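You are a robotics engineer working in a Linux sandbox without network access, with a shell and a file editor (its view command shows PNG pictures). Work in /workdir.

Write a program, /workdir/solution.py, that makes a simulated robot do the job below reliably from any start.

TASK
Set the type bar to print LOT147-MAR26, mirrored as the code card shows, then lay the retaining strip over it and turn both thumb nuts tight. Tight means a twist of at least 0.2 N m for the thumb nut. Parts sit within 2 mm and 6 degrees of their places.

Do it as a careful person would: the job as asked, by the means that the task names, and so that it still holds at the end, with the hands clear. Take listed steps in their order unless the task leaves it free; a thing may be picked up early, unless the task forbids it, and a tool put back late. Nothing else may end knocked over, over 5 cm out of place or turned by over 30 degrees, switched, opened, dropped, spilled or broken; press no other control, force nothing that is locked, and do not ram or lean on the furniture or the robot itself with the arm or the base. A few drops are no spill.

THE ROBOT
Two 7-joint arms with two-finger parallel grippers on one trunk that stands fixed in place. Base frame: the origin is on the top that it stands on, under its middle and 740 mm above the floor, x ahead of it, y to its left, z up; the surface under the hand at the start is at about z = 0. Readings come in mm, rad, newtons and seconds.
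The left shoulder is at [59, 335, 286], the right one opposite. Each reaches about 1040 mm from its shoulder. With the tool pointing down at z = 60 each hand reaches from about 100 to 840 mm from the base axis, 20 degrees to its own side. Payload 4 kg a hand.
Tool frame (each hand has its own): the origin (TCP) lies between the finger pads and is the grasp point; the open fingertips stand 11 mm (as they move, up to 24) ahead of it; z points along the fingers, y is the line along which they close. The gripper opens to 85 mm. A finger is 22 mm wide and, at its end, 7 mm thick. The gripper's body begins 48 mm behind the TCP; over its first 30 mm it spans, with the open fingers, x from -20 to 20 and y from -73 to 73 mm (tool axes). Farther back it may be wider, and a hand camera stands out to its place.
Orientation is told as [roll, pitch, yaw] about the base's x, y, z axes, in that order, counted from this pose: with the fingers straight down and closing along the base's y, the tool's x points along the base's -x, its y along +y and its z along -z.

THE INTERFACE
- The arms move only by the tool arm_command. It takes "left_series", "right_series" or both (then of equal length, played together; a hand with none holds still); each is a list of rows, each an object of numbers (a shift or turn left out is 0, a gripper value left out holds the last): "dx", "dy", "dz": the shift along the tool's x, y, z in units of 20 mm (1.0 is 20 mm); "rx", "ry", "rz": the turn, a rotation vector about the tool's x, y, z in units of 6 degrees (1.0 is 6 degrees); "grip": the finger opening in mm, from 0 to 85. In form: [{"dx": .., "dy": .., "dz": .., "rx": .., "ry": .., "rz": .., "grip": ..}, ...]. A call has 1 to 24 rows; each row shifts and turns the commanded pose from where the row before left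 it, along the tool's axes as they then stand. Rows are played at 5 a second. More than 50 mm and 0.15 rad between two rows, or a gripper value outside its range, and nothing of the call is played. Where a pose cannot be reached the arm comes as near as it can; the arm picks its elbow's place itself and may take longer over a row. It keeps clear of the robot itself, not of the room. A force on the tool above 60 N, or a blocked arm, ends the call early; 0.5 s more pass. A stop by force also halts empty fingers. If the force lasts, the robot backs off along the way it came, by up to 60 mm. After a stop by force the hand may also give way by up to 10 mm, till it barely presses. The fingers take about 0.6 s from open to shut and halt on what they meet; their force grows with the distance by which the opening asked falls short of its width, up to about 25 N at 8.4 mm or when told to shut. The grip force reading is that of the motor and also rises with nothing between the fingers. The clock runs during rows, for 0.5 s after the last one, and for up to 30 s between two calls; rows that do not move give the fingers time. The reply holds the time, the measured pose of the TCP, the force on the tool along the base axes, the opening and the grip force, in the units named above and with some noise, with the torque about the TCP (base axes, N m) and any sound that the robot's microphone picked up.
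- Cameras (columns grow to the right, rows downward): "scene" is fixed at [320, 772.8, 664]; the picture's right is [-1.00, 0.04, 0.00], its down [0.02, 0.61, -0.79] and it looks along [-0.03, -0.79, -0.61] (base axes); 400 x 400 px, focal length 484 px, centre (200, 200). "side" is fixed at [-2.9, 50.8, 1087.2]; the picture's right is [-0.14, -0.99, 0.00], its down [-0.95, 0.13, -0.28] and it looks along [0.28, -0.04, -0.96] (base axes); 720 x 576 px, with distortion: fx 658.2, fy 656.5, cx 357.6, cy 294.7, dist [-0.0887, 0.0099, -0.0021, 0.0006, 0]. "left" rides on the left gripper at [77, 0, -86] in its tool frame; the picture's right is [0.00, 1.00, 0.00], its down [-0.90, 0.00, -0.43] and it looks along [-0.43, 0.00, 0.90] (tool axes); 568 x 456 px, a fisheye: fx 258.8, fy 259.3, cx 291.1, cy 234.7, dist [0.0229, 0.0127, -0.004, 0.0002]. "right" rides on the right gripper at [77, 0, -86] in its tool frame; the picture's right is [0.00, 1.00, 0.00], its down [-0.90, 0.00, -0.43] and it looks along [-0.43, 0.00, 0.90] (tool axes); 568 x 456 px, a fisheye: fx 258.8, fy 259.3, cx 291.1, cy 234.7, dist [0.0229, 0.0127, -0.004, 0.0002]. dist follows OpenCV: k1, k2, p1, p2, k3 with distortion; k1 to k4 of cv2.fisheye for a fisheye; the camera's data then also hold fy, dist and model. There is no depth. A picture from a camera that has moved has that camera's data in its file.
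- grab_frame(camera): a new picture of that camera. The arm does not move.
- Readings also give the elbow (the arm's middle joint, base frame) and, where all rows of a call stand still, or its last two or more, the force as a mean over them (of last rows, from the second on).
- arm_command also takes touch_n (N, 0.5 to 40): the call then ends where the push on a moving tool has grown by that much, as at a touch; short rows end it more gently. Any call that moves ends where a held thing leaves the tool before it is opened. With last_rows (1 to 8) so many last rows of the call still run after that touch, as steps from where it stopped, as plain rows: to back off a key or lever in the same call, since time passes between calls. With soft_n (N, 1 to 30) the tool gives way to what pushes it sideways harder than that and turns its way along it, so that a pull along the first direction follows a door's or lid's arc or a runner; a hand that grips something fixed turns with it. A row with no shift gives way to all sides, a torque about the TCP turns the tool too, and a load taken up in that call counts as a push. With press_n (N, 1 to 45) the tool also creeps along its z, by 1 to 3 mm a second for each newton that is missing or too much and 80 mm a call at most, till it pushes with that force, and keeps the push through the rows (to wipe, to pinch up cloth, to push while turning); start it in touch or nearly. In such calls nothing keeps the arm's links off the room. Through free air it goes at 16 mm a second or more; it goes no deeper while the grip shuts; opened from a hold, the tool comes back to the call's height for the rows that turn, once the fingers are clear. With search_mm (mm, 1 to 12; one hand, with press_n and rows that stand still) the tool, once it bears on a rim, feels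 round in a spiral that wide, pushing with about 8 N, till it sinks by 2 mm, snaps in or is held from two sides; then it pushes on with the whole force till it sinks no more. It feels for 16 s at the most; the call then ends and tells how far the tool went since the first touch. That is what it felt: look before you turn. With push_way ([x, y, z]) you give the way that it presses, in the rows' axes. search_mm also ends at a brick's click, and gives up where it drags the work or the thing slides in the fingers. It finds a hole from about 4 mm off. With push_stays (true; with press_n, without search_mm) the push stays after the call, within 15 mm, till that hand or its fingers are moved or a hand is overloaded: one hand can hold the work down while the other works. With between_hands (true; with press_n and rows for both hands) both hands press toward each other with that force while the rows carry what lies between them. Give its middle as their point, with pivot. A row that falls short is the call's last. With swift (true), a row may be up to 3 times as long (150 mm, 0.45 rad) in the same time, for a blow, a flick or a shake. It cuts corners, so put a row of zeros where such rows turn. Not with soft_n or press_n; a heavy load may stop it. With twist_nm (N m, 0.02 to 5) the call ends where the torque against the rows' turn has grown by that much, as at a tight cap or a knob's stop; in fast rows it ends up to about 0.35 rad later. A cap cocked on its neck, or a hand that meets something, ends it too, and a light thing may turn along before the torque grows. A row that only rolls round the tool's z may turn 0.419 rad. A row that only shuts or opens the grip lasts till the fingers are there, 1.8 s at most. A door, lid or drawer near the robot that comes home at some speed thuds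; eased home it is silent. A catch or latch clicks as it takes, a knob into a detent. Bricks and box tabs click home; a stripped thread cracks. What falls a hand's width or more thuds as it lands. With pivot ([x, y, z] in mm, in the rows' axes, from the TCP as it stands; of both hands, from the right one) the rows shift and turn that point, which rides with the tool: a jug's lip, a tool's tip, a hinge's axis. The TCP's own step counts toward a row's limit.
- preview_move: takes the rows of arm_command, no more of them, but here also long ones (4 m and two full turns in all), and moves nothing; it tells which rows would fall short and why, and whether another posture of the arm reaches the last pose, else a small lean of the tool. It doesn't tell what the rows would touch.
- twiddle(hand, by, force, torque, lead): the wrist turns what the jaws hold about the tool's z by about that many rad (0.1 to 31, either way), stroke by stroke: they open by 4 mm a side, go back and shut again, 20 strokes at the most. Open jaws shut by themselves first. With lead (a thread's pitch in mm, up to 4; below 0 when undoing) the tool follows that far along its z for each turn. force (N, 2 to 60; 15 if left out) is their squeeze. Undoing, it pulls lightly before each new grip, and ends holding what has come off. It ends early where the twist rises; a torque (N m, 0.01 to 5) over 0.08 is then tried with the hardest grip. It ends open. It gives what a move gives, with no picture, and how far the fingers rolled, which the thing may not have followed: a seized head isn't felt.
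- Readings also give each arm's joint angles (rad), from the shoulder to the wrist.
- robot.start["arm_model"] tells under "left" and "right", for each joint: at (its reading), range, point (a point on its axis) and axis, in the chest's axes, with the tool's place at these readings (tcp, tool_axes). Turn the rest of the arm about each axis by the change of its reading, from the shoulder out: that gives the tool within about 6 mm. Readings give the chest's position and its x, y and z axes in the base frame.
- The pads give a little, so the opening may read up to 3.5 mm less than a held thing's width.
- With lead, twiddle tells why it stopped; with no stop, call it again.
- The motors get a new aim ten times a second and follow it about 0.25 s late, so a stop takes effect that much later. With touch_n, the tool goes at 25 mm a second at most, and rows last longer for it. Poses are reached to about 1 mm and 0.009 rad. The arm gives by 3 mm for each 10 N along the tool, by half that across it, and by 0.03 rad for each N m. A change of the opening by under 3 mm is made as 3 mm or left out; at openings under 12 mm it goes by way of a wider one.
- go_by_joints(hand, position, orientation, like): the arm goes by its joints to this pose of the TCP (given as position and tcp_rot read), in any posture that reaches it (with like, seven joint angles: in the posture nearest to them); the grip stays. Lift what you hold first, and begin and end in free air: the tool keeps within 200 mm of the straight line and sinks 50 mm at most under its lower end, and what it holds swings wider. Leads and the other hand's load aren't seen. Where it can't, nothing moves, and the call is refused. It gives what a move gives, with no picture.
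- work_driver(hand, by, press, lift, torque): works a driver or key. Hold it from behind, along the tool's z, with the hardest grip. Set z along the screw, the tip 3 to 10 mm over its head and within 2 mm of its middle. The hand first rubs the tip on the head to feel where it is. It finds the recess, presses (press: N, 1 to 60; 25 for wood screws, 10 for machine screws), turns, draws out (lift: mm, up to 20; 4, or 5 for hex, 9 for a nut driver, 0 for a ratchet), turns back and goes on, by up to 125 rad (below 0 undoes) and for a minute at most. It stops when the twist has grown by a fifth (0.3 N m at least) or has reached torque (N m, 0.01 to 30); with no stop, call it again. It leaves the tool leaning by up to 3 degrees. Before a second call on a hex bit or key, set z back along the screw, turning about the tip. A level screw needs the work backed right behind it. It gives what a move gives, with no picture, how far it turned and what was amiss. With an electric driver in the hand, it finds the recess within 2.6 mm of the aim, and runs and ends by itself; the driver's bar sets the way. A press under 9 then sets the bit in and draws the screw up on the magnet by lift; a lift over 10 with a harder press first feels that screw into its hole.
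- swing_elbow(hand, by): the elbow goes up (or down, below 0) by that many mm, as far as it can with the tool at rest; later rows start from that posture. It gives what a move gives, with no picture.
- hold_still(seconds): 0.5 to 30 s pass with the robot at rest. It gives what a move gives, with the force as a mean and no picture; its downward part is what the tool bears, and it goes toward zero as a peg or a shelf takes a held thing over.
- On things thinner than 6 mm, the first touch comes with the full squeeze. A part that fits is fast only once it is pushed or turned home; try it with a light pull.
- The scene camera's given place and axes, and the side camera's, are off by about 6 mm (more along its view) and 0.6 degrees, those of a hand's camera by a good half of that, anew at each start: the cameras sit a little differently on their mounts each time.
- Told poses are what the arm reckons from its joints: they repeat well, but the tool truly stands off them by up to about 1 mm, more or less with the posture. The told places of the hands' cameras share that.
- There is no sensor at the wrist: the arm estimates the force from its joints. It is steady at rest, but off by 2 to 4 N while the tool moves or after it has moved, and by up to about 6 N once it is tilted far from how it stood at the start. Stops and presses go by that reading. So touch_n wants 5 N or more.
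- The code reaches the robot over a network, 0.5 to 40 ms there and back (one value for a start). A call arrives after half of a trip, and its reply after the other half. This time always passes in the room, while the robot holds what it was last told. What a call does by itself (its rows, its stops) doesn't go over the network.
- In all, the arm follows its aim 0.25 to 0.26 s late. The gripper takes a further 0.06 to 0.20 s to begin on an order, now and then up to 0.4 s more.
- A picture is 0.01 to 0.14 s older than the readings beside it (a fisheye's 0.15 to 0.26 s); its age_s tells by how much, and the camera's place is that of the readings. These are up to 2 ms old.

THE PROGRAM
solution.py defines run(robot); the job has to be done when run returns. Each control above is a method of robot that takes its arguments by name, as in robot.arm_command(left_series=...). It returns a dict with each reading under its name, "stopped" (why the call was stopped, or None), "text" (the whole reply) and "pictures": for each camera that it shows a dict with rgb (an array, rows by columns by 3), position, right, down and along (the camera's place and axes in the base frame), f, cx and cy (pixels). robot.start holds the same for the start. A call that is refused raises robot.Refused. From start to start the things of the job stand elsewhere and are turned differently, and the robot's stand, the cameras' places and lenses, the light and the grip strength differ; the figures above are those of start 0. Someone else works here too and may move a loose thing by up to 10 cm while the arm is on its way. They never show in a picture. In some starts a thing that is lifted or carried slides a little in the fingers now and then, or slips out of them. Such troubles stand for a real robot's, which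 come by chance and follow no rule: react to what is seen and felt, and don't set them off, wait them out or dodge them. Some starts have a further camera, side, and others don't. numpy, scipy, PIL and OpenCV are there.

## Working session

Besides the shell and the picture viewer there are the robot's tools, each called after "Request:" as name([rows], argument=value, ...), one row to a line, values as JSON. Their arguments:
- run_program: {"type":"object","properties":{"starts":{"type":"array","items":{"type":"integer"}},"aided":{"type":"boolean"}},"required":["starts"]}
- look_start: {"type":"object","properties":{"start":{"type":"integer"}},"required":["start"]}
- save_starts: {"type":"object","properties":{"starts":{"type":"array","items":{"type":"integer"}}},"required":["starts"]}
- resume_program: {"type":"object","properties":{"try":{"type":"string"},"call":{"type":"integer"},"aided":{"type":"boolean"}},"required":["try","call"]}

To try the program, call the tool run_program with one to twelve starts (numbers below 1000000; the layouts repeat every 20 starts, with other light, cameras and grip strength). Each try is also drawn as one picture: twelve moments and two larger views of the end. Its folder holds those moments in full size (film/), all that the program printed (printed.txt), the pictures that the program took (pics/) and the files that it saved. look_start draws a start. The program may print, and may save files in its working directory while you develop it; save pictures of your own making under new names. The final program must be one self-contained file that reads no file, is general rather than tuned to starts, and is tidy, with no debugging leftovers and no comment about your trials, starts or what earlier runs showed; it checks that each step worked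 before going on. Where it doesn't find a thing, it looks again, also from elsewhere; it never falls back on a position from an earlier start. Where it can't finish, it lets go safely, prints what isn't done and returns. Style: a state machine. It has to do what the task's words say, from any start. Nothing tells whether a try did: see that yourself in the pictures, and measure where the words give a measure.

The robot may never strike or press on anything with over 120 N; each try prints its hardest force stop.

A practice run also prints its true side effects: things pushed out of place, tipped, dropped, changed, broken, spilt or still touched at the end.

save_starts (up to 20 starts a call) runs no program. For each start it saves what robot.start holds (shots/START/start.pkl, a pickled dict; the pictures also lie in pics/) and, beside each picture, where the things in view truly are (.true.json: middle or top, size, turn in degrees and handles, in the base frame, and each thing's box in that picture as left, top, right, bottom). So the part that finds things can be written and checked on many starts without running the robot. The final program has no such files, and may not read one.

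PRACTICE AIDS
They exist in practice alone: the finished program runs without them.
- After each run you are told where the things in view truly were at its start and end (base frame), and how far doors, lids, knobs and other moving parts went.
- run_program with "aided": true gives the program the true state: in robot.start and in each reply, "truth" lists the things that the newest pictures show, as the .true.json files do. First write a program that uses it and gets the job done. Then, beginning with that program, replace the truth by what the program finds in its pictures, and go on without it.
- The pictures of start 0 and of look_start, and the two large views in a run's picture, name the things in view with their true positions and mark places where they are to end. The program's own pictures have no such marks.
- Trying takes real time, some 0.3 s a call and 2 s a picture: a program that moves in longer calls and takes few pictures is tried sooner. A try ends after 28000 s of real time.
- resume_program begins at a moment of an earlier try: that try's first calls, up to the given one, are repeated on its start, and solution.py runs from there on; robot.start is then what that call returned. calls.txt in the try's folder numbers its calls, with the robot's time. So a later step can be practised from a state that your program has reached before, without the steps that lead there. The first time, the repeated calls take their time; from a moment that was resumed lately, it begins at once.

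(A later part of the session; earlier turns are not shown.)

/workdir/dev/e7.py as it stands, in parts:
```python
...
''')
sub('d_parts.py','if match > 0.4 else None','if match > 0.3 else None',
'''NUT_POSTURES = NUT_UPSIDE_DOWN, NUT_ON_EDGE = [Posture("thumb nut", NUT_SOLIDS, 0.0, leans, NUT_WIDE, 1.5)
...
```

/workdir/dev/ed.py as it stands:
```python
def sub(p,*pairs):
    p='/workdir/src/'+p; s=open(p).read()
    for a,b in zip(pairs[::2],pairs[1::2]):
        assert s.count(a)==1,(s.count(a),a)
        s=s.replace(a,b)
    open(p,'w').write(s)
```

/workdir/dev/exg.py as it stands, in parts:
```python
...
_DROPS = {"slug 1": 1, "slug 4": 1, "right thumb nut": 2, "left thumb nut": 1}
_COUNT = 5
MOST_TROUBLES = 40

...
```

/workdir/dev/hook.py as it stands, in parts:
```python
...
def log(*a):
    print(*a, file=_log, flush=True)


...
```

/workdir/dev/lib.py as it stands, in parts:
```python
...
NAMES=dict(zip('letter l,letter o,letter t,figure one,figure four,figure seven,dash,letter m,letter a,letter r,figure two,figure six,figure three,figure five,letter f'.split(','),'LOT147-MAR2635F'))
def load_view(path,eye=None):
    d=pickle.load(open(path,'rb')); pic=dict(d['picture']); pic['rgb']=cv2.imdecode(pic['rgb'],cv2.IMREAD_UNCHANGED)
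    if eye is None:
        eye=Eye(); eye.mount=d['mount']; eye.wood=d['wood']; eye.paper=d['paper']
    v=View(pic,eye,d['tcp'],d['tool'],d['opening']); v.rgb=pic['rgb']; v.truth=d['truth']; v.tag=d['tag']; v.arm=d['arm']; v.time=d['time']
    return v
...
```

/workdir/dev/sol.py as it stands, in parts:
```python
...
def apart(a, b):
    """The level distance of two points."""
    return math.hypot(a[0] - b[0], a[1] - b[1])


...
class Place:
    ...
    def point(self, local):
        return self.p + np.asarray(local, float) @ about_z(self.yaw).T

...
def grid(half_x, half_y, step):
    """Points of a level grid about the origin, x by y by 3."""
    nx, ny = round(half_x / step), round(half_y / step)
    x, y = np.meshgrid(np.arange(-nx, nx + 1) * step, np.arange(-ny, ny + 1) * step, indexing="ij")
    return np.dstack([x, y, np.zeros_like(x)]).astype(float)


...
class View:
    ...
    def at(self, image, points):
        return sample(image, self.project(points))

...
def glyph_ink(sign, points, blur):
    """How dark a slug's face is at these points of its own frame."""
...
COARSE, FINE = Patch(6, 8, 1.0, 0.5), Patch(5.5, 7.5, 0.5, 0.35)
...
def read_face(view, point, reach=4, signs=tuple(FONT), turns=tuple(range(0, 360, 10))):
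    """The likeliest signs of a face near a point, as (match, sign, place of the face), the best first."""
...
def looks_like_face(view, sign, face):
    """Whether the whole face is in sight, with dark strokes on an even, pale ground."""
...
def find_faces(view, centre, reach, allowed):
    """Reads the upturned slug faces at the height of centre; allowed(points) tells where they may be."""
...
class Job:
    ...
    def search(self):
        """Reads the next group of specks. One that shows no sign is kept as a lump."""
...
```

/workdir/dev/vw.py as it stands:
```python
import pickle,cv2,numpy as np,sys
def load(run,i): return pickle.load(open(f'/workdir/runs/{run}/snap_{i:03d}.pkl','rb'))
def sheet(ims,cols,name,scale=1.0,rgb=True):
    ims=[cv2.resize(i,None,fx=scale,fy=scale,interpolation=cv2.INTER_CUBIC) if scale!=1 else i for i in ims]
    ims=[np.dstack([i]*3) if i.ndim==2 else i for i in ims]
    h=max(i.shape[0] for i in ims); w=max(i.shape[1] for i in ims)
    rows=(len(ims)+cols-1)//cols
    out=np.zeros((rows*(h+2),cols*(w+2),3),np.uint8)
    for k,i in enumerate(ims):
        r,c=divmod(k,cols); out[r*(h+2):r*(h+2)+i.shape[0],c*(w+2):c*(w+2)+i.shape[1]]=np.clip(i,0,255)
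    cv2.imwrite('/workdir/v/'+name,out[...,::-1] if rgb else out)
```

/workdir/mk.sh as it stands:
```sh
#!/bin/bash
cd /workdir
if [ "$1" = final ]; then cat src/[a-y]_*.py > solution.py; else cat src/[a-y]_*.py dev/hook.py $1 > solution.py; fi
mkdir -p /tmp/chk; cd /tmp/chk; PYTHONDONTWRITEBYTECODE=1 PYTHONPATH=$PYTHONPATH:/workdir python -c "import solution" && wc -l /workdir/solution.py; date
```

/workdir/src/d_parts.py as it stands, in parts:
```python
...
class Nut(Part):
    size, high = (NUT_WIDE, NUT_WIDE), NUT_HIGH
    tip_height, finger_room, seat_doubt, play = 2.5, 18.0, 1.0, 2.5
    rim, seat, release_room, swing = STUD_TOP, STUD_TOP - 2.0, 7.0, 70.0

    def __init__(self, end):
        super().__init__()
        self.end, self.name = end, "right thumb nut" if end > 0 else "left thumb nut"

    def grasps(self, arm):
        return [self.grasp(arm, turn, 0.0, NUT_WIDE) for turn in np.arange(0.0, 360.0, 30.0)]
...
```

```bash
cd /workdir/runs; for s in 57 59 99; do echo == $s; grep -n -B5 -A9 '!!' 028_start$s/log.txt | cut -c1-230; done; grep -h "tighten" 028_*/log.txt | cut -c1-160
```

```text
== 57
28-69 v25 t145 c0 r check_seat:slug O [264.6, -127.0, 22.0]@-89.9 true [([265.0, -127.0, 39.0], -90.0, 0)]
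29-71 v26 t150 c1 r find_part:slug T [278.9, 202.3, 4.0]@105.7 true [([278.0, 203.0, 21.0], 106.0, 0)]
30-      in hand exp [279.3, 202.2, 3.9]@105.6 moved [0.12, 0.0, -0.0] 0.0 true [([279.0, 203.0, 21.0], 106.0, 1)]
31-75 v28 t156 c0 r pick_up:slug T [279.7, 199.4, 43.9]@285.7 final True w 17.9
32-      in hand exp [265.2, -109.9, 65.3]@270.4 moved [1.93, -0.08, 0.0] 0.0 true [([265.0, -110.0, 80.0], -89.0, 0)]
33:   !! Trouble('the slug T has shifted in the fingers')
34-80 v29 t163 c0 r carry:slug T 
35-83 v30 t165 c0 r recover:slug T 
36-      call 87 arm_command r [365.8, 12.6, 42.8] F [-1.0, 0.7, 0.8] w 17.9 stopped in row 6 (right hand): TOUCH  
37-85 v30 t172 c0 r set_down:slug T 
38-89 v30 t180 c1 r find_part:slug T [364.7, 8.6, 0.0]@270.6 true [([365.0, 10.0, 17.0], -90.0, 0)]
39-      in hand exp [364.4, 8.4, 0.0]@270.5 moved [0.2, -0.0, -0.0] 0.0 true [([365.0, 9.0, 17.0], -89.0, 0)]
40-93 v32 t186 c0 r pick_up:slug T [364.6, 11.6, 39.9]@270.6 final True w 17.9
41-      in hand exp [264.8, -109.7, 65.6]@270.0 moved [-0.32, 0.08, -0.0] 0.0 true [([265.0, -109.0, 83.0], -90.0, 0)]
42-98 v33 t189 c0 r carry:slug T 
== 59
10-46 v19 t117 c0 l carry:slug L 
11-      call 50 arm_command l [214.5, -140.5, 61.4] F [0.0, 0.1, 3.4] w 18.1 stopped in row 10 (left hand): TOUCH  
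12-48 v20 t123 c0 l put_in:slug L 
13-      sits True target [214.9, -143.6, 22.0]@-90.1 seen [214.9, -143.4, 22.0]@-90.5
14-52 v20 t124 c0 l check_seat:slug L [214.9, -143.6, 22.0]@-90.1 true [([215.0, -143.0, 39.0], -90.0, 0)]
15:   !! Trouble('the slug O is no longer where it was')
16-54 v21 t126 c1 l find_part:slug O [227.4, -346.7, 4.0]@-57.5 true [([228.0, -346.0, 21.0], -57.0, 0)]
17-56 v22 t129 c0 l recover:slug O 
18-58 v22 t146 c7 r survey:slug O bar [215.2, -49.7, 0.0]@-90.1 strip [396.2, -51.3, 12.0]@-90.0 nuts ['[458.5, -10.5, 0.0]@-90.1', '[212.5, 145.5, 0.0]@-90.1'] specks 15
19-67 v26 t146 c0 r calibrate:slug O [('left', [-0.9, 2.76, 1.06, -0.08, 0.24, 0.3], '[215.0, -50.0, 0.0]@-90.14'), ('right', [-5.93, 3.21, -0.6, -0.17, 0.25, 0.18], '[215.2, -49.67, 0.0]@-90.07')]
20-67 v26 t159 c1 l search:slug O LTMA-1367 specks 7 lumps []
21-70 v27 t167 c2 r search:slug O LOTMARF-1234567 specks 1 lumps []
22-73 v28 t181 c1 l find_part:slug O [227.6, -346.3, 4.0]@-56.8 true [([228.0, -346.0, 21.0], -57.0, 0)]
23-      in hand exp [227.4, -346.2, 4.2]@-56.9 moved [0.69, 0.0, -0.0] 0.0 true [([228.0, -346.0, 21.0], -57.0, 0)]
24-79 v30 t187 c0 l pick_up:slug O [225.9, -343.8, 43.9]@123.2 final True w 18.1
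--
148-304 v92 t519 c1 l pick_up:right thumb nut [457.6, -10.9, 26.6]@-0.1 final True w 25.6
149-      in hand exp [214.9, -174.1, 66.7]@34.8 moved [0.78, -0.43, -0.0] 0.0 true [([216.0, -174.0, 72.0], -86.0, 0), ([212.0, 145.0, 6.0], -88.0, 0)]
150-309 v93 t524 c1 l carry:right thumb nut 
151-      call 313 arm_command l [214.6, -173.8, 75.7] F [0.0, 1.2, 1.7] w 25.6 stopped in row 5 (left hand): TOUCH  
152-      call 314 arm_command l [214.8, -174.2, 71.3] F [0.1, 2.0, 1.5] w 25.6 stopped in row 2 (left hand): it sank and bears again, or is held from two sides; the commanded pose is now the measured one {'the left tool went sinc
153:   !! Trouble('the right thumb nut did not go in')
154-311 v94 t540 c0 l put_in:right thumb nut 
155-314 v94 t542 c0 l recover:right thumb nut 
156-      call 318 arm_command l [315.4, 9.8, 23.8] F [-0.4, -0.2, 2.2] w 25.6 stopped in row 8 (left hand): TOUCH  
157-316 v94 t551 c0 l set_down:right thumb nut 
158-      unevenness 0.006
159-      unevenness 0.008
160-320 v94 t556 c1 l find_part:right thumb nut [315.9, 10.6, 0.0]@-90.1 true [([316.0, 10.0, 6.0], 147.0, 0), ([212.0, 145.0, 6.0], -88.0, 0)]
161-      in hand exp [315.9, 10.8, -0.2]@-90.2 moved [0.27, 0.07, -0.0] 0.0 true [([315.0, 10.0, 6.0], 147.0, 0), ([212.0, 145.0, 6.0], -88.0, 0)]
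162-324 v96 t564 c1 l pick_up:right thumb nut [315.9, 10.6, 26.6]@59.9 final True w 26.0
== 99
16-53 v20 t129 c0 l check_seat:slug L [215.3, -143.3, 22.0]@-90.2 true [([215.0, -143.0, 39.0], -90.0, 0)]
17-55 v21 t133 c1 l find_part:slug O [227.8, -346.2, 4.0]@-57.8 true [([228.0, -346.0, 21.0], -57.0, 0)]
18-      in hand exp [228.5, -346.0, 4.4]@-57.8 moved [0.2, -0.0, 0.0] 0.0 true [([228.0, -346.0, 21.0], -58.0, 0)]
19-59 v23 t139 c0 l pick_up:slug O [226.2, -343.6, 43.9]@122.2 final True w 18.0
20-      in hand exp [215.2, -125.6, 66.7]@-90.3 moved [1.44, -0.0, -0.0] 0.0 true [([215.0, -125.0, 81.0], -90.0, 1)]
21:   !! Trouble('the slug O has shifted in the fingers')
22-64 v24 t142 c0 l carry:slug O 
23-66 v25 t144 c0 l recover:slug O 
24-      call 70 arm_command l [314.8, -16.2, 42.5] F [0.3, -0.2, 0.9] w 18.0 stopped in row 7 (left hand): TOUCH  
25-68 v25 t152 c0 l set_down:slug O 
26-72 v25 t157 c2 l find_part:slug O [314.9, -18.6, 0.0]@-90.8 true [([315.0, -19.0, 17.0], -90.0, 0)]
27-      in hand exp [314.8, -18.5, 0.0]@-90.8 moved [-0.06, 0.0, -0.0] 0.0 true [([315.0, -19.0, 17.0], -90.0, 0)]
28-76 v27 t163 c0 l pick_up:slug O [315.0, -15.6, 39.9]@89.2 final True w 18.0
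29-      in hand exp [214.4, -125.7, 65.7]@-90.2 moved [0.15, -0.16, 0.0] 0.0 true [([215.0, -126.0, 83.0], -90.0, 0)]
30-81 v28 t166 c0 l carry:slug O 
--
94-205 v61 t358 c0 l check_seat:slug M [215.0, -24.2, 22.0]@-90.2 true [([215.0, -25.0, 39.0], -90.0, 0)]
95-209 v63 t363 c0 l find_part:slug A [352.4, 274.7, 4.0]@265.6 true [([352.0, 274.0, 21.0], -94.0, 0)]
96-      in hand exp [353.1, 274.5, 3.7]@265.8 moved [-0.34, -0.0, 0.0] 0.0 true [([353.0, 274.0, 21.0], -94.0, 0)]
97-213 v65 t369 c0 l pick_up:slug A [352.6, 277.7, 43.9]@85.6 final True w 18.0
98-      in hand exp [215.9, -6.9, 66.1]@269.6 moved [2.6, -0.08, 0.01] 0.0 true [([216.0, -7.0, 80.0], -90.0, 0)]
99:   !! Trouble('the slug A has shifted in the fingers')
100-218 v66 t373 c0 l carry:slug A 
101-220 v67 t375 c0 l recover:slug A 
102-      call 224 arm_command l [315.4, 13.0, 43.0] F [-0.2, 1.0, 1.7] w 18.0 stopped in row 6 (left hand): TOUCH  
103-222 v67 t381 c0 l set_down:slug A 
104-226 v67 t386 c2 l find_part:slug A [315.6, 9.7, -0.0]@269.7 true [([315.0, 10.0, 17.0], -90.0, 0)]
105-      in hand exp [315.3, 9.5, 0.4]@269.9 moved [-0.36, -0.0, 0.0] 0.0 true [([316.0, 10.0, 17.0], -90.0, 0)]
106-230 v69 t392 c0 l pick_up:slug A [315.6, 12.7, 39.9]@89.7 final True w 18.0
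107-      in hand exp [216.0, -6.8, 65.9]@269.9 moved [0.1, -0.16, -0.0] 0.0 true [([216.0, -7.0, 83.0], -90.0, 1)]
108-235 v70 t395 c0 l carry:slug A 
314 v85 t680 c0 l tighten:right thumb nut XXXXXX true [([169.0, 223.0, 6.0], -84.0, 0), ([165.0, -124.0, 48.0], -100.0, 0)]
398 v90 t950 c0 r tighten:left thumb nut XXXXXX true [([165.0, 124.0, 48.0], -60.0, 0), ([165.0, -124.0, 48.0], -100.0, 0)]
335 v89 t718 c0 r tighten:right thumb nut XXXXXX true [([372.0, 78.0, 6.0], 166.0, 0), ([265.0, -174.0, 48.0], -65.0, 0)]
413 v94 t947 c0 r tighten:left thumb nut XXXXXX true [([265.0, 74.0, 48.0], 143.0, 0), ([265.0, -174.0, 48.0], -65.0, 0)]
316 v85 t669 c0 l tighten:right thumb nut XXXXXX true [([287.0, 280.0, 6.0], -137.0, 0), ([265.0, -74.0, 48.0], 154.0, 0)]
397 v90 t916 c0 r tighten:left thumb nut XXXXXX true [([265.0, 174.0, 48.0], -174.0, 0), ([265.0, -74.0, 48.0], 154.0, 0)]
366 v98 t823 c0 l tighten:right thumb nut XXXX..XX true [([215.0, -174.0, 48.0], -173.0, 0), ([212.0, 145.0, 6.0], -88.0, 0)]
458 v103 t1088 c0 r tighten:left thumb nut .XXXXXX true [([215.0, -174.0, 48.0], -173.0, 0), ([215.0, 74.0, 48.0], -108.0, 0)]
312 v85 t660 c0 l tighten:right thumb nut XXXXXX true [([169.0, 223.0, 6.0], -84.0, 0), ([165.0, -124.0, 48.0], -107.0, 0)]
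395 v90 t903 c0 r tighten:left thumb nut XXXXXX true [([165.0, 124.0, 48.0], -63.0, 0), ([165.0, -124.0, 48.0], -106.0, 0)]
359 v96 t734 c0 l tighten:right thumb nut XXXXXX true [([215.0, -174.0, 48.0], -161.0, 0), ([212.0, 145.0, 6.0], -88.0, 0)]
441 v101 t978 c0 r tighten:left thumb nut XXXXXX true [([215.0, -174.0, 48.0], -161.0, 0), ([215.0, 74.0, 48.0], -98.0, 0)]
```

```bash
cd /workdir/runs; sed -n 152p 028_start59/log.txt | cut -c200-600; sed -n 163,168p 028_start59/log.txt | cut -c1-200; python - <<'E'
import glob,re
for f in sorted(glob.glob('0[12]*/log.txt')):
    L=open(f).read().split('\n'); out=[]
    for i,l in enumerate(L):
        if re.search(r' carry:\w+ thumb nut',l):
            ex=re.search(r'exp \[[-\d.]+, [-\d.]+, ([\d.]+)\].*moved (\[.*?\])',L[i-1])
            zs=[]
            for k in L[i+1:i+3]:
                m=re.search(r'call \d+ arm_command \w \[[-\d.]+, [-\d.]+, ([\d.]+)\]',k)
                if m: zs.append(m[1])
                else: break
            out.append(f"{'>'.join(zs)}({ex and ex[1]})")
    if out: print(f[:12],' '.join(out),end=' | ')
E
```

```text
e {'the left tool went since the first touch': [0.3, -0.2, -4.4]} 
      in hand exp [214.8, -173.7, 65.8]@-25.3 moved [0.11, -0.16, -0.0] 0.0 true [([216.0, -174.0, 72.0], -148.0, 0), ([212.0, 145.0, 6.0], -88.0, 0)]
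329 v97 t567 c1 l carry:right thumb nut 
      call 333 arm_command l [214.2, -173.5, 74.8] F [-0.1, 1.9, 1.9] w 26.0 stopped in row 5 (left hand): TOUCH  
331 v98 t570 c0 l put_in:right thumb nut 
333 v98 t685 c0 l run_down:right thumb nut 
      call 368 arm_command l [214.1, -173.3, 68.0] F [0.4, 2.5, 2.5] w 25.6 stopped in row 3 (left hand): the torque grew by the amount asked; the commanded pose is now the measured one  
014_start42/ 74.1(None) 74.9(None) | 014_start43/ 74.7(None) 75.1(None) | 014_start48/ (None) 74.6(None) | 015_start41/ 75.9>72.9(65.8) 75.0(65.4) | 015_start45/ 76.6>74.4(65.5) 75.0(65.8) | 015_start46/ (None) (None) 74.9(65.6) 80.9>80.5(65.5) 80.5>79.9(66.4) 80.6>79.8(66.1) 80.8>80.6(65.2) 80.8>80.1(65.0) 80.3>79.7(65.8) 80.3>79.9(66.8) 81.1>80.9(65.5) 80.4>79.6(65.4) 80.6>80.3(65.1) | 015_start47/ 80.5>74.7(65.1) 80.5>75.1(66.2) | 015_start49/ 76.5>75.3(65.6) (66.2) | 015_start50/ 75.0(65.8) 74.5(66.1) | 015_start51/ 80.9>74.6(66.6) 81.0>75.0(65.9) | 015_start52/ (65.8) 75.4(65.8) | 015_start53/ 74.7(66.0) 74.8(64.8) | 015_start54/ 75.5(65.8) 74.9(66.4) | 015_start55/ 74.7(65.6) 76.0>75.6(66.1) | 016_start49/ 74.9(65.7) 74.6(66.7) | 016_start52/ 75.0(65.5) 80.7>77.6(66.2) 78.0>77.6(65.4) | 020_start60/ 74.6(66.2) | 021_start60/ 74.6(65.6) | 021_start66/ 74.7(None) | 022_start100 74.9(65.4) 75.0(66.7) | 022_start101 75.1(66.8) 74.4(66.2) | 022_start102 74.5(66.1) | 022_start103 75.4(65.5) 74.1(65.3) | 022_start104 75.7>75.2(66.2) 75.2(65.9) | 022_start105 (65.8) 74.7(65.3) | 022_start106 74.7(66.4) 75.4(66.3) | 022_start107 74.6(65.5) 74.9(65.7) | 022_start108 75.3(65.6) 74.5(66.6) | 022_start109 74.2(65.4) 75.1(None) | 023_start70/ 75.0(65.3) 75.0(None) | 027_start77/ 75.0(None) | 028_start56/ 75.5(65.9) 75.7>74.4(66.4) | 028_start57/ 74.6(64.8)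 74.6(66.2) | 028_start58/ 75.0(65.8) 75.0(66.1) | 028_start59/ 75.7>71.3(66.7) 74.8(65.8) 74.6(65.8) | 028_start96/ 74.6(65.7) 75.3(66.4) | 028_start99/ 74.6(64.9) 74.9(66.1) | 
```

```bash
cd /workdir/dev; cat > t60.py <<'E'
from lib import *
v=load_view('/workdir/runs/028_start59/view_021.pkl')
c=np.array([228,-346,37.2])
print(v.place,v.tcp)
for r in read_face(v,c)[:3]: print(round(r[0],3),r[1],r[2].p,r[2].yaw,looks_like_face(v,r[1],r[2]))
print([(round(m,2),s,np.round(f.p)) for m,s,f in find_faces(v,c,120,lambda p:np.ones(p.shape[:-1],bool))])
_,s,face=read_face(v,c)[0]
points, ink = face.point(FINE.points), glyph_ink(s, FINE.points, 0.35)
light, ground = v.at(v.light, points), ink < 0.1
print(np.median(light[ground]),np.median(light[ink>0.85]),np.percentile(light[ground],8),np.median(v.at(v.tone,points)[ground]))
sheet([v.rgb,v.at(v.rgb.astype(np.float32),grid(60,60,0.27)+c)],2,'a.png')
E
python t60.py
```

```text
[ 230.9602617  -352.29118013  186.10953045] [ 190.6 -290.3   99.8]
0.928 O [ 227.72165782 -345.97154223   37.2       ] 302.12776383718614 False
0.786 5 [ 230.77346629 -346.86555616   37.2       ] 212.9801092310232 False
0.728 3 [ 230.71662835 -346.85589234   37.2       ] 210.54528212885134 False
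[(np.float64(0.96), '2', array([ 202., -311.,   37.])), (np.float64(0.96), '5', array([ 300., -347.,   37.])), (np.float64(0.94), 'R', array([ 248., -276.,   37.])), (np.float64(0.9), 'F', array([ 254., -381.,   37.]))]
67.78516 6.9503584 54.85026 0.33528242
```

View /workdir/v/a.png

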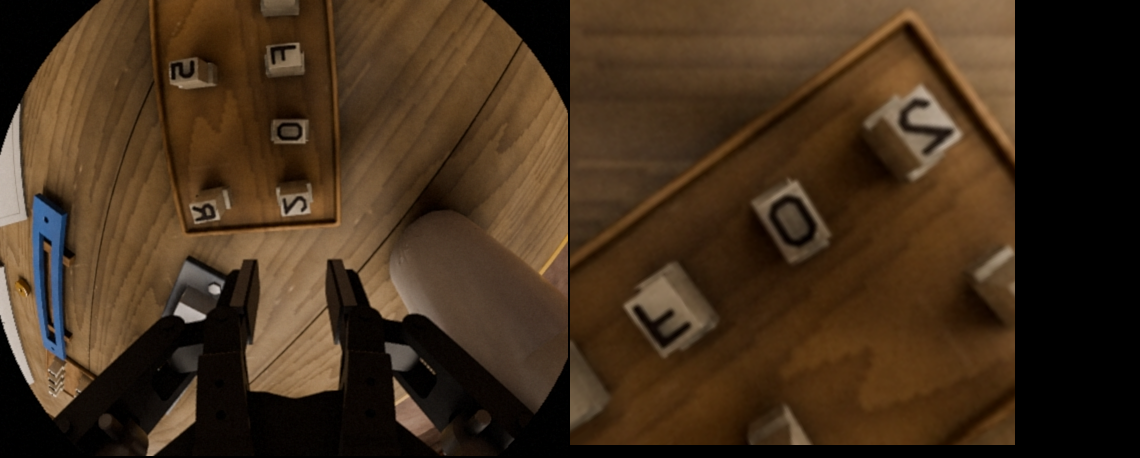

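```bash
cd /workdir/dev; nproc; cat > t61.py <<'E'
from lib import *
from multiprocessing import Pool
import inspect
src=inspect.getsource(sol.looks_like_face).replace('0.35 <','0.12 <'); exec(src,sol.__dict__)
def one(f):
    v=load_view(f)
    if not v.truth or not v.tag.startswith(('search:','find_part:slug')) or v.tcp[2]<97: return []
    c=v.place*[1,1,0]+[0,0,37.2]; out=[]
    for m,s,face in find_faces(v,c,120,lambda p:(p[...,0]<520)):
        T=[t for t in v.truth if 'slug' in t['name'] and apart(t['centre'],face.p)<12]
        ok=bool(T) and NAMES[T[0]['name'][:-5]]==s
        if T and T[0]['centre'][2]>30: continue
        points, ink = face.point(FINE.points), glyph_ink(s, FINE.points, 0.35)
        out.append((ok,round(float(np.median(v.at(v.tone,points)[ink<0.1])),2),round(float(m),2),s,f[14:],np.round(face.p[:2]).tolist()))
    return out
F=sorted(glob.glob('/workdir/runs/02[3-8]*/view_*.pkl')+glob.glob('/workdir/runs/015*/view_*.pkl'))
with Pool(os.cpu_count()) as P: R=sum(P.map(one,F,20),[])
print(len(R),'true tones',np.percentile([r[1] for r in R if r[0]],[0,0.2,1,5,50]))
for r in sorted(R,key=lambda r:r[1]):
    if not r[0] or r[1]<0.38: print(r)
E
timeout 560 python t61.py | tail -40
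```

```text
2
```

```bash
cd /workdir/dev; sed -i "s#F=sorted.*#F=sorted(glob.glob('/workdir/runs/02[38]*/view_*.pkl')+glob.glob('/workdir/runs/015*/view_*.pkl'))[::2]#; s/Pool(os.cpu_count())/Pool(1)/" t61.py; sed -i 's/^from lib import \*/import os; os.environ["OMP_NUM_THREADS"]=os.environ["OPENBLAS_NUM_THREADS"]="1"\nfrom lib import */' t61.py; nohup python t61.py > t61.out 2>&1 &
sleep 3; cd /workdir/dev; python - <<'E'
from ed import sub
sub('d_parts.py','seat_doubt, play = 2.5, 18.0, 1.0, 2.5','seat_doubt, play = 2.5, 18.0, 1.4, 2.5')
E
sed -i 's/^MOST_TROUBLES = 40/MOST_TROUBLES = 16/' exg.py; sed -i 's/^_DROPS = .*/_DROPS = {"slug O": 1, "retaining strip": 2, "right thumb nut": 1, "left thumb nut": 1}/; s/^_COUNT = 5/_COUNT = 3/' exg.py; cd ..; ./mk.sh dev/exg.py
```

```text
2144 /workdir/solution.py
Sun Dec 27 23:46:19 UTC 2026
```

Request:
run_program(starts=[80,81,83,87], aided=true)

```text
start 80: the program ran to its end; ended at 811 s after 413 calls; force stops 0; side effects: none; picture: runs/029_start80/film.png
truly, at the start (base frame, mm): letter l slug middle [297.0, -284.0, 21.0], turned -86.0 degrees; letter o slug middle [239.0, -285.0, 21.0], turned -93.0 degrees; letter t slug middle [299.0, 251.0, 21.0], turned 84.0 degrees; figure one slug middle [351.0, 200.0, 21.0], turned -96.0 degrees; figure four slug middle [240.0, -373.0, 21.0], turned -91.0 degrees; figure seven slug middle [305.0, 295.0, 21.0], turned -101.0 degrees; dash slug middle [368.0, 331.0, 21.0], turned -92.0 degrees; letter m slug middle [356.0, 244.0, 21.0], turned -101.0 degrees; letter a slug middle [310.0, 339.0, 21.0], turned -94.0 degrees; letter r slug middle [296.0, -240.0, 21.0], turned 96.0 degrees; figure two slug middle [238.0, -241.0, 21.0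], turned 94.0 degrees; figure six slug middle [362.0, 288.0, 21.0], turned -94.0 degrees; retaining strip middle [395.0, 0.0, 16.0], turned -90.0 degrees; thumb nut middle [304.0, 24.0, 6.0], turned 51.0 degrees; thumb nut middle [473.0, -123.0, 6.0], turned -83.0 degrees; code card middle [605.0, 205.0, 133.0], turned -80.0 degrees
truly, at the end (base frame, mm): letter l slug middle [215.0, -93.0, 39.0], turned -91.0 degrees; letter o slug middle [215.0, -76.0, 39.0], turned 90.0 degrees; letter t slug middle [215.0, -60.0, 39.0], turned -90.0 degrees; figure one slug middle [351.0, 200.0, 21.0], turned -96.0 degrees; figure four slug middle [240.0, -373.0, 21.0], turned -91.0 degrees; figure seven slug middle [305.0, 295.0, 21.0], turned -101.0 degrees; dash slug middle [368.0, 331.0, 21.0], turned -92.0 degrees; letter m slug middle [356.0, 244.0, 21.0], turned -101.0 degrees; letter a slug middle [310.0, 339.0, 21.0], turned -94.0 degrees; letter r slug middle [296.0, -240.0, 21.0], turned 96.0 degrees; figure two slug middle [238.0, -241.0, 21.0], turned 94.0 degrees; figure six slug middle [362.0, 288.0, 21.0], turned -94.0 degrees; retaining strip middle [260.0, -1.0, 11.0], turned -90.0 degrees; thumb nut middle [309.0, 24.0, 6.0], turned 49.0 degrees; thumb nut middle [473.0, -123.0, 6.0], turned -83.0 degrees; figure five slug middle [297.0, -328.0, 21.0], turned -93.0 degrees
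dropped on purpose
the slug O is not in its place
a slug has fallen
dropped on purpose
the retaining strip is not in its place
dropped on purpose
the retaining strip is not in its place
the fingers touched something beside the retaining strip
the fingers touched something beside the retaining strip
the fingers touched something beside the retaining strip
the fingers touched something beside the retaining strip
the fingers touched something beside the retaining strip
the fingers touched something beside the retaining strip
no hand can take the retaining strip
no hand can take the retaining strip
no hand can take the retaining strip
no hand can take the retaining strip
Not done: the retaining strip is not in place, the right thumb nut is not in place, the left thumb nut is not in place

start 81: the program ran to its end; ended at 34 s after 39 calls; force stops 0; side effects: none; picture: runs/029_start81/film.png
truly, at the start (base frame, mm): letter l slug middle [305.0, -383.0, 21.0], turned -54.0 degrees; letter o slug middle [256.0, -415.0, 21.0], turned -61.0 degrees; letter t slug middle [316.0, 184.0, 21.0], turned 75.0 degrees; figure one slug middle [359.0, 126.0, 21.0], turned -105.0 degrees; figure four slug middle [305.0, -489.0, 21.0], turned -59.0 degrees; figure seven slug middle [328.0, 227.0, 21.0], turned -110.0 degrees; dash slug middle [396.0, 253.0, 21.0], turned -101.0 degrees; letter m slug middle [371.0, 168.0, 21.0], turned -110.0 degrees; letter a slug middle [340.0, 269.0, 21.0], turned -103.0 degrees; letter r slug middle [281.0, -347.0, 21.0], turned 128.0 degrees; figure two slug middle [232.0, -378.0, 21.0], turned 126.0 degrees; figure six slug middle [384.0, 210.0, 21.0], turned -103.0 degrees; retaining strip middle [445.0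, -100.0, 16.0], turned -90.0 degrees; thumb nut middle [484.0, -277.0, 6.0], turned 149.0 degrees; thumb nut middle [378.0, -79.0, 6.0], turned -16.0 degrees; code card middle [616.0, 98.0, 133.0], turned -90.0 degrees
truly, at the end (base frame, mm): letter l slug middle [305.0, -383.0, 21.0], turned -54.0 degrees; letter o slug middle [256.0, -415.0, 21.0], turned -61.0 degrees; letter t slug middle [316.0, 184.0, 21.0], turned 75.0 degrees; figure one slug middle [359.0, 126.0, 21.0], turned -105.0 degrees; figure four slug middle [305.0, -489.0, 21.0], turned -59.0 degrees; figure seven slug middle [328.0, 227.0, 21.0], turned -110.0 degrees; dash slug middle [396.0, 253.0, 21.0], turned -101.0 degrees; letter m slug middle [371.0, 168.0, 21.0], turned -110.0 degrees; letter a slug middle [340.0, 269.0, 21.0], turned -103.0 degrees; letter r slug middle [281.0, -347.0, 21.0], turned 128.0 degrees; figure two slug middle [232.0, -378.0, 21.0], turned 126.0 degrees; figure six slug middle [384.0, 210.0, 21.0], turned -103.0 degrees; retaining strip middle [445.0, -100.0, 16.0], turned -90.0 degrees; thumb nut middle [484.0, -277.0, 6.0], turned 149.0 degrees; thumb nut middle [378.0, -79.0, 6.0], turned -16.0 degrees; figure five slug middle [329.0, -420.0, 21.0], turned -61.0 degrees
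the right hand could not reach its aim
the right hand could not reach its aim
the right hand could not reach its aim
the right hand could not reach its aim
the right hand could not reach its aim
the right hand could not reach its aim
the right hand could not reach its aim
the right hand could not reach its aim
the right hand could not reach its aim
the right hand could not reach its aim
the right hand could not reach its aim
the right hand could not reach its aim
the right hand could not reach its aim
the right hand could not reach its aim
the right hand could not reach its aim
the right hand could not reach its aim
the right hand could not reach its aim
Not done: the slug L is not in place, the slug O is not in place, the slug T is not in place, the retaining strip is not in place, the right thumb nut is not in place, the left thumb nut is not in place

start 83: the program ran to its end; ended at 813 s after 402 calls; force stops 0; side effects: none; picture: runs/029_start83/film.png
truly, at the start (base frame, mm): letter l slug middle [287.0, -282.0, 21.0], turned -69.0 degrees; letter o slug middle [232.0, -300.0, 21.0], turned -76.0 degrees; letter t slug middle [345.0, 187.0, 21.0], turned 115.0 degrees; figure one slug middle [416.0, 171.0, 21.0], turned -65.0 degrees; figure four slug middle [259.0, -384.0, 21.0], turned -74.0 degrees; figure seven slug middle [327.0, 228.0, 21.0], turned -70.0 degrees; dash slug middle [363.0, 291.0, 21.0], turned -61.0 degrees; letter m slug middle [398.0, 211.0, 21.0], turned -70.0 degrees; letter a slug middle [310.0, 268.0, 21.0], turned -63.0 degrees; letter r slug middle [273.0, -240.0, 21.0], turned 113.0 degrees; figure two slug middle [218.0, -258.0, 21.0], turned 111.0 degrees; figure six slug middle [381.0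, 251.0, 21.0], turned -63.0 degrees; retaining strip middle [395.0, -50.0, 16.0], turned -90.0 degrees; thumb nut middle [150.0, 48.0, 6.0], turned 151.0 degrees; thumb nut middle [293.0, -76.0, 6.0], turned -159.0 degrees; type leaflet middle [560.0, -271.0, 133.0], turned -92.0 degrees
truly, at the end (base frame, mm): letter l slug middle [215.0, -144.0, 39.0], turned -90.0 degrees; letter o slug middle [215.0, -126.0, 39.0], turned 90.0 degrees; letter t slug middle [215.0, -109.0, 39.0], turned -90.0 degrees; figure one slug middle [416.0, 171.0, 21.0], turned -65.0 degrees; figure four slug middle [259.0, -384.0, 21.0], turned -74.0 degrees; figure seven slug middle [327.0, 228.0, 21.0], turned -70.0 degrees; dash slug middle [363.0, 291.0, 21.0], turned -61.0 degrees; letter m slug middle [398.0, 211.0, 21.0], turned -70.0 degrees; letter a slug middle [310.0, 268.0, 21.0], turned -63.0 degrees; letter r slug middle [273.0, -240.0, 21.0], turned 113.0 degrees; figure two slug middle [218.0, -258.0, 21.0], turned 111.0 degrees; figure six slug middle [381.0, 251.0, 21.0], turned -63.0 degrees; retaining strip middle [258.0, -53.0, 11.0], turned -90.0 degrees; thumb nut middle [150.0, 48.0, 6.0], turned 151.0 degrees; thumb nut middle [295.0, -76.0, 6.0], turned -160.0 degrees; figure five slug middle [301.0, -323.0, 21.0], turned -76.0 degrees
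dropped on purpose
the slug O is not in its place
a slug has fallen
dropped on purpose
the retaining strip is not in its place
the fingers touched something beside the retaining strip
the fingers touched something beside the retaining strip
no hand can take the retaining strip
no hand can take the retaining strip
no hand can take the retaining strip
no hand can take the retaining strip
no hand can take the retaining strip
no hand can take the retaining strip
no hand can take the retaining strip
no hand can take the retaining strip
no hand can take the retaining strip
no hand can take the retaining strip
Not done: the retaining strip is not in place, the right thumb nut is not in place, the left thumb nut is not in place

start 87: the program ran to its end; ended at 866 s after 479 calls; force stops 0; side effects: none; picture: runs/029_start87/film.png
truly, at the start (base frame, mm): letter l slug middle [286.0, -253.0, 21.0], turned -91.0 degrees; letter o slug middle [228.0, -248.0, 21.0], turned -98.0 degrees; letter t slug middle [303.0, 301.0, 21.0], turned 94.0 degrees; figure one slug middle [363.0, 260.0, 21.0], turned -86.0 degrees; figure four slug middle [222.0, -336.0, 21.0], turned -96.0 degrees; figure seven slug middle [301.0, 345.0, 21.0], turned -91.0 degrees; dash slug middle [356.0, 392.0, 21.0], turned -82.0 degrees; letter m slug middle [361.0, 304.0, 21.0], turned -91.0 degrees; letter a slug middle [298.0, 388.0, 21.0], turned -84.0 degrees; letter r slug middle [290.0, -209.0, 21.0], turned 91.0 degrees; figure two slug middle [232.0, -204.0, 21.0], turned 89.0 degrees; figure six slug middle [358.0, 348.0, 21.0], turned -84.0 degrees; retaining strip middle [395.0, 50.0, 16.0], turned -90.0 degrees; thumb nut middle [458.0, 252.0, 6.0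], turned -166.0 degrees; thumb nut middle [287.0, 20.0, 6.0], turned 172.0 degrees; code card middle [618.0, 254.0, 133.0], turned -92.0 degrees
truly, at the end (base frame, mm): letter l slug middle [215.0, -44.0, 39.0], turned -90.0 degrees; letter o slug middle [215.0, -27.0, 39.0], turned 90.0 degrees; letter t slug middle [215.0, -9.0, 39.0], turned -90.0 degrees; figure one slug middle [363.0, 260.0, 21.0], turned -86.0 degrees; figure four slug middle [222.0, -336.0, 21.0], turned -96.0 degrees; figure seven slug middle [301.0, 345.0, 21.0], turned -91.0 degrees; dash slug middle [356.0, 392.0, 21.0], turned -82.0 degrees; letter m slug middle [361.0, 304.0, 21.0], turned -91.0 degrees; letter a slug middle [298.0, 388.0, 21.0], turned -84.0 degrees; letter r slug middle [290.0, -209.0, 21.0], turned 91.0 degrees; figure two slug middle [232.0, -204.0, 21.0], turned 89.0 degrees; figure six slug middle [358.0, 348.0, 21.0], turned -84.0 degrees; retaining strip middle [215.0, 50.0, 38.0], turned -90.0 degrees; thumb nut middle [216.0, 104.0, 45.0], turned -130.0 degrees; thumb nut middle [215.0, -74.0, 54.0], turned -153.0 degrees; type tray middle [331.0, 324.0, 5.0], turned -87.0 degrees
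dropped on purpose
the slug O is not in its place
a slug has fallen
the slug T has shifted in the fingers
the slug T has shifted in the fingers
dropped on purpose
the retaining strip is not in its place
dropped on purpose
the retaining strip is not in its place
dropped on purpose
the right thumb nut is not in its place
the right thumb nut is no longer where it was
the right thumb nut has fallen
the right hand was stopped: stopped in row 4 (right hand): the held thing left the tool; the commanded pose is now the measured one
the right thumb nut is not in its place
dropped on purpose
the left thumb nut is not in its place
Not done: the left thumb nut is not in place
```

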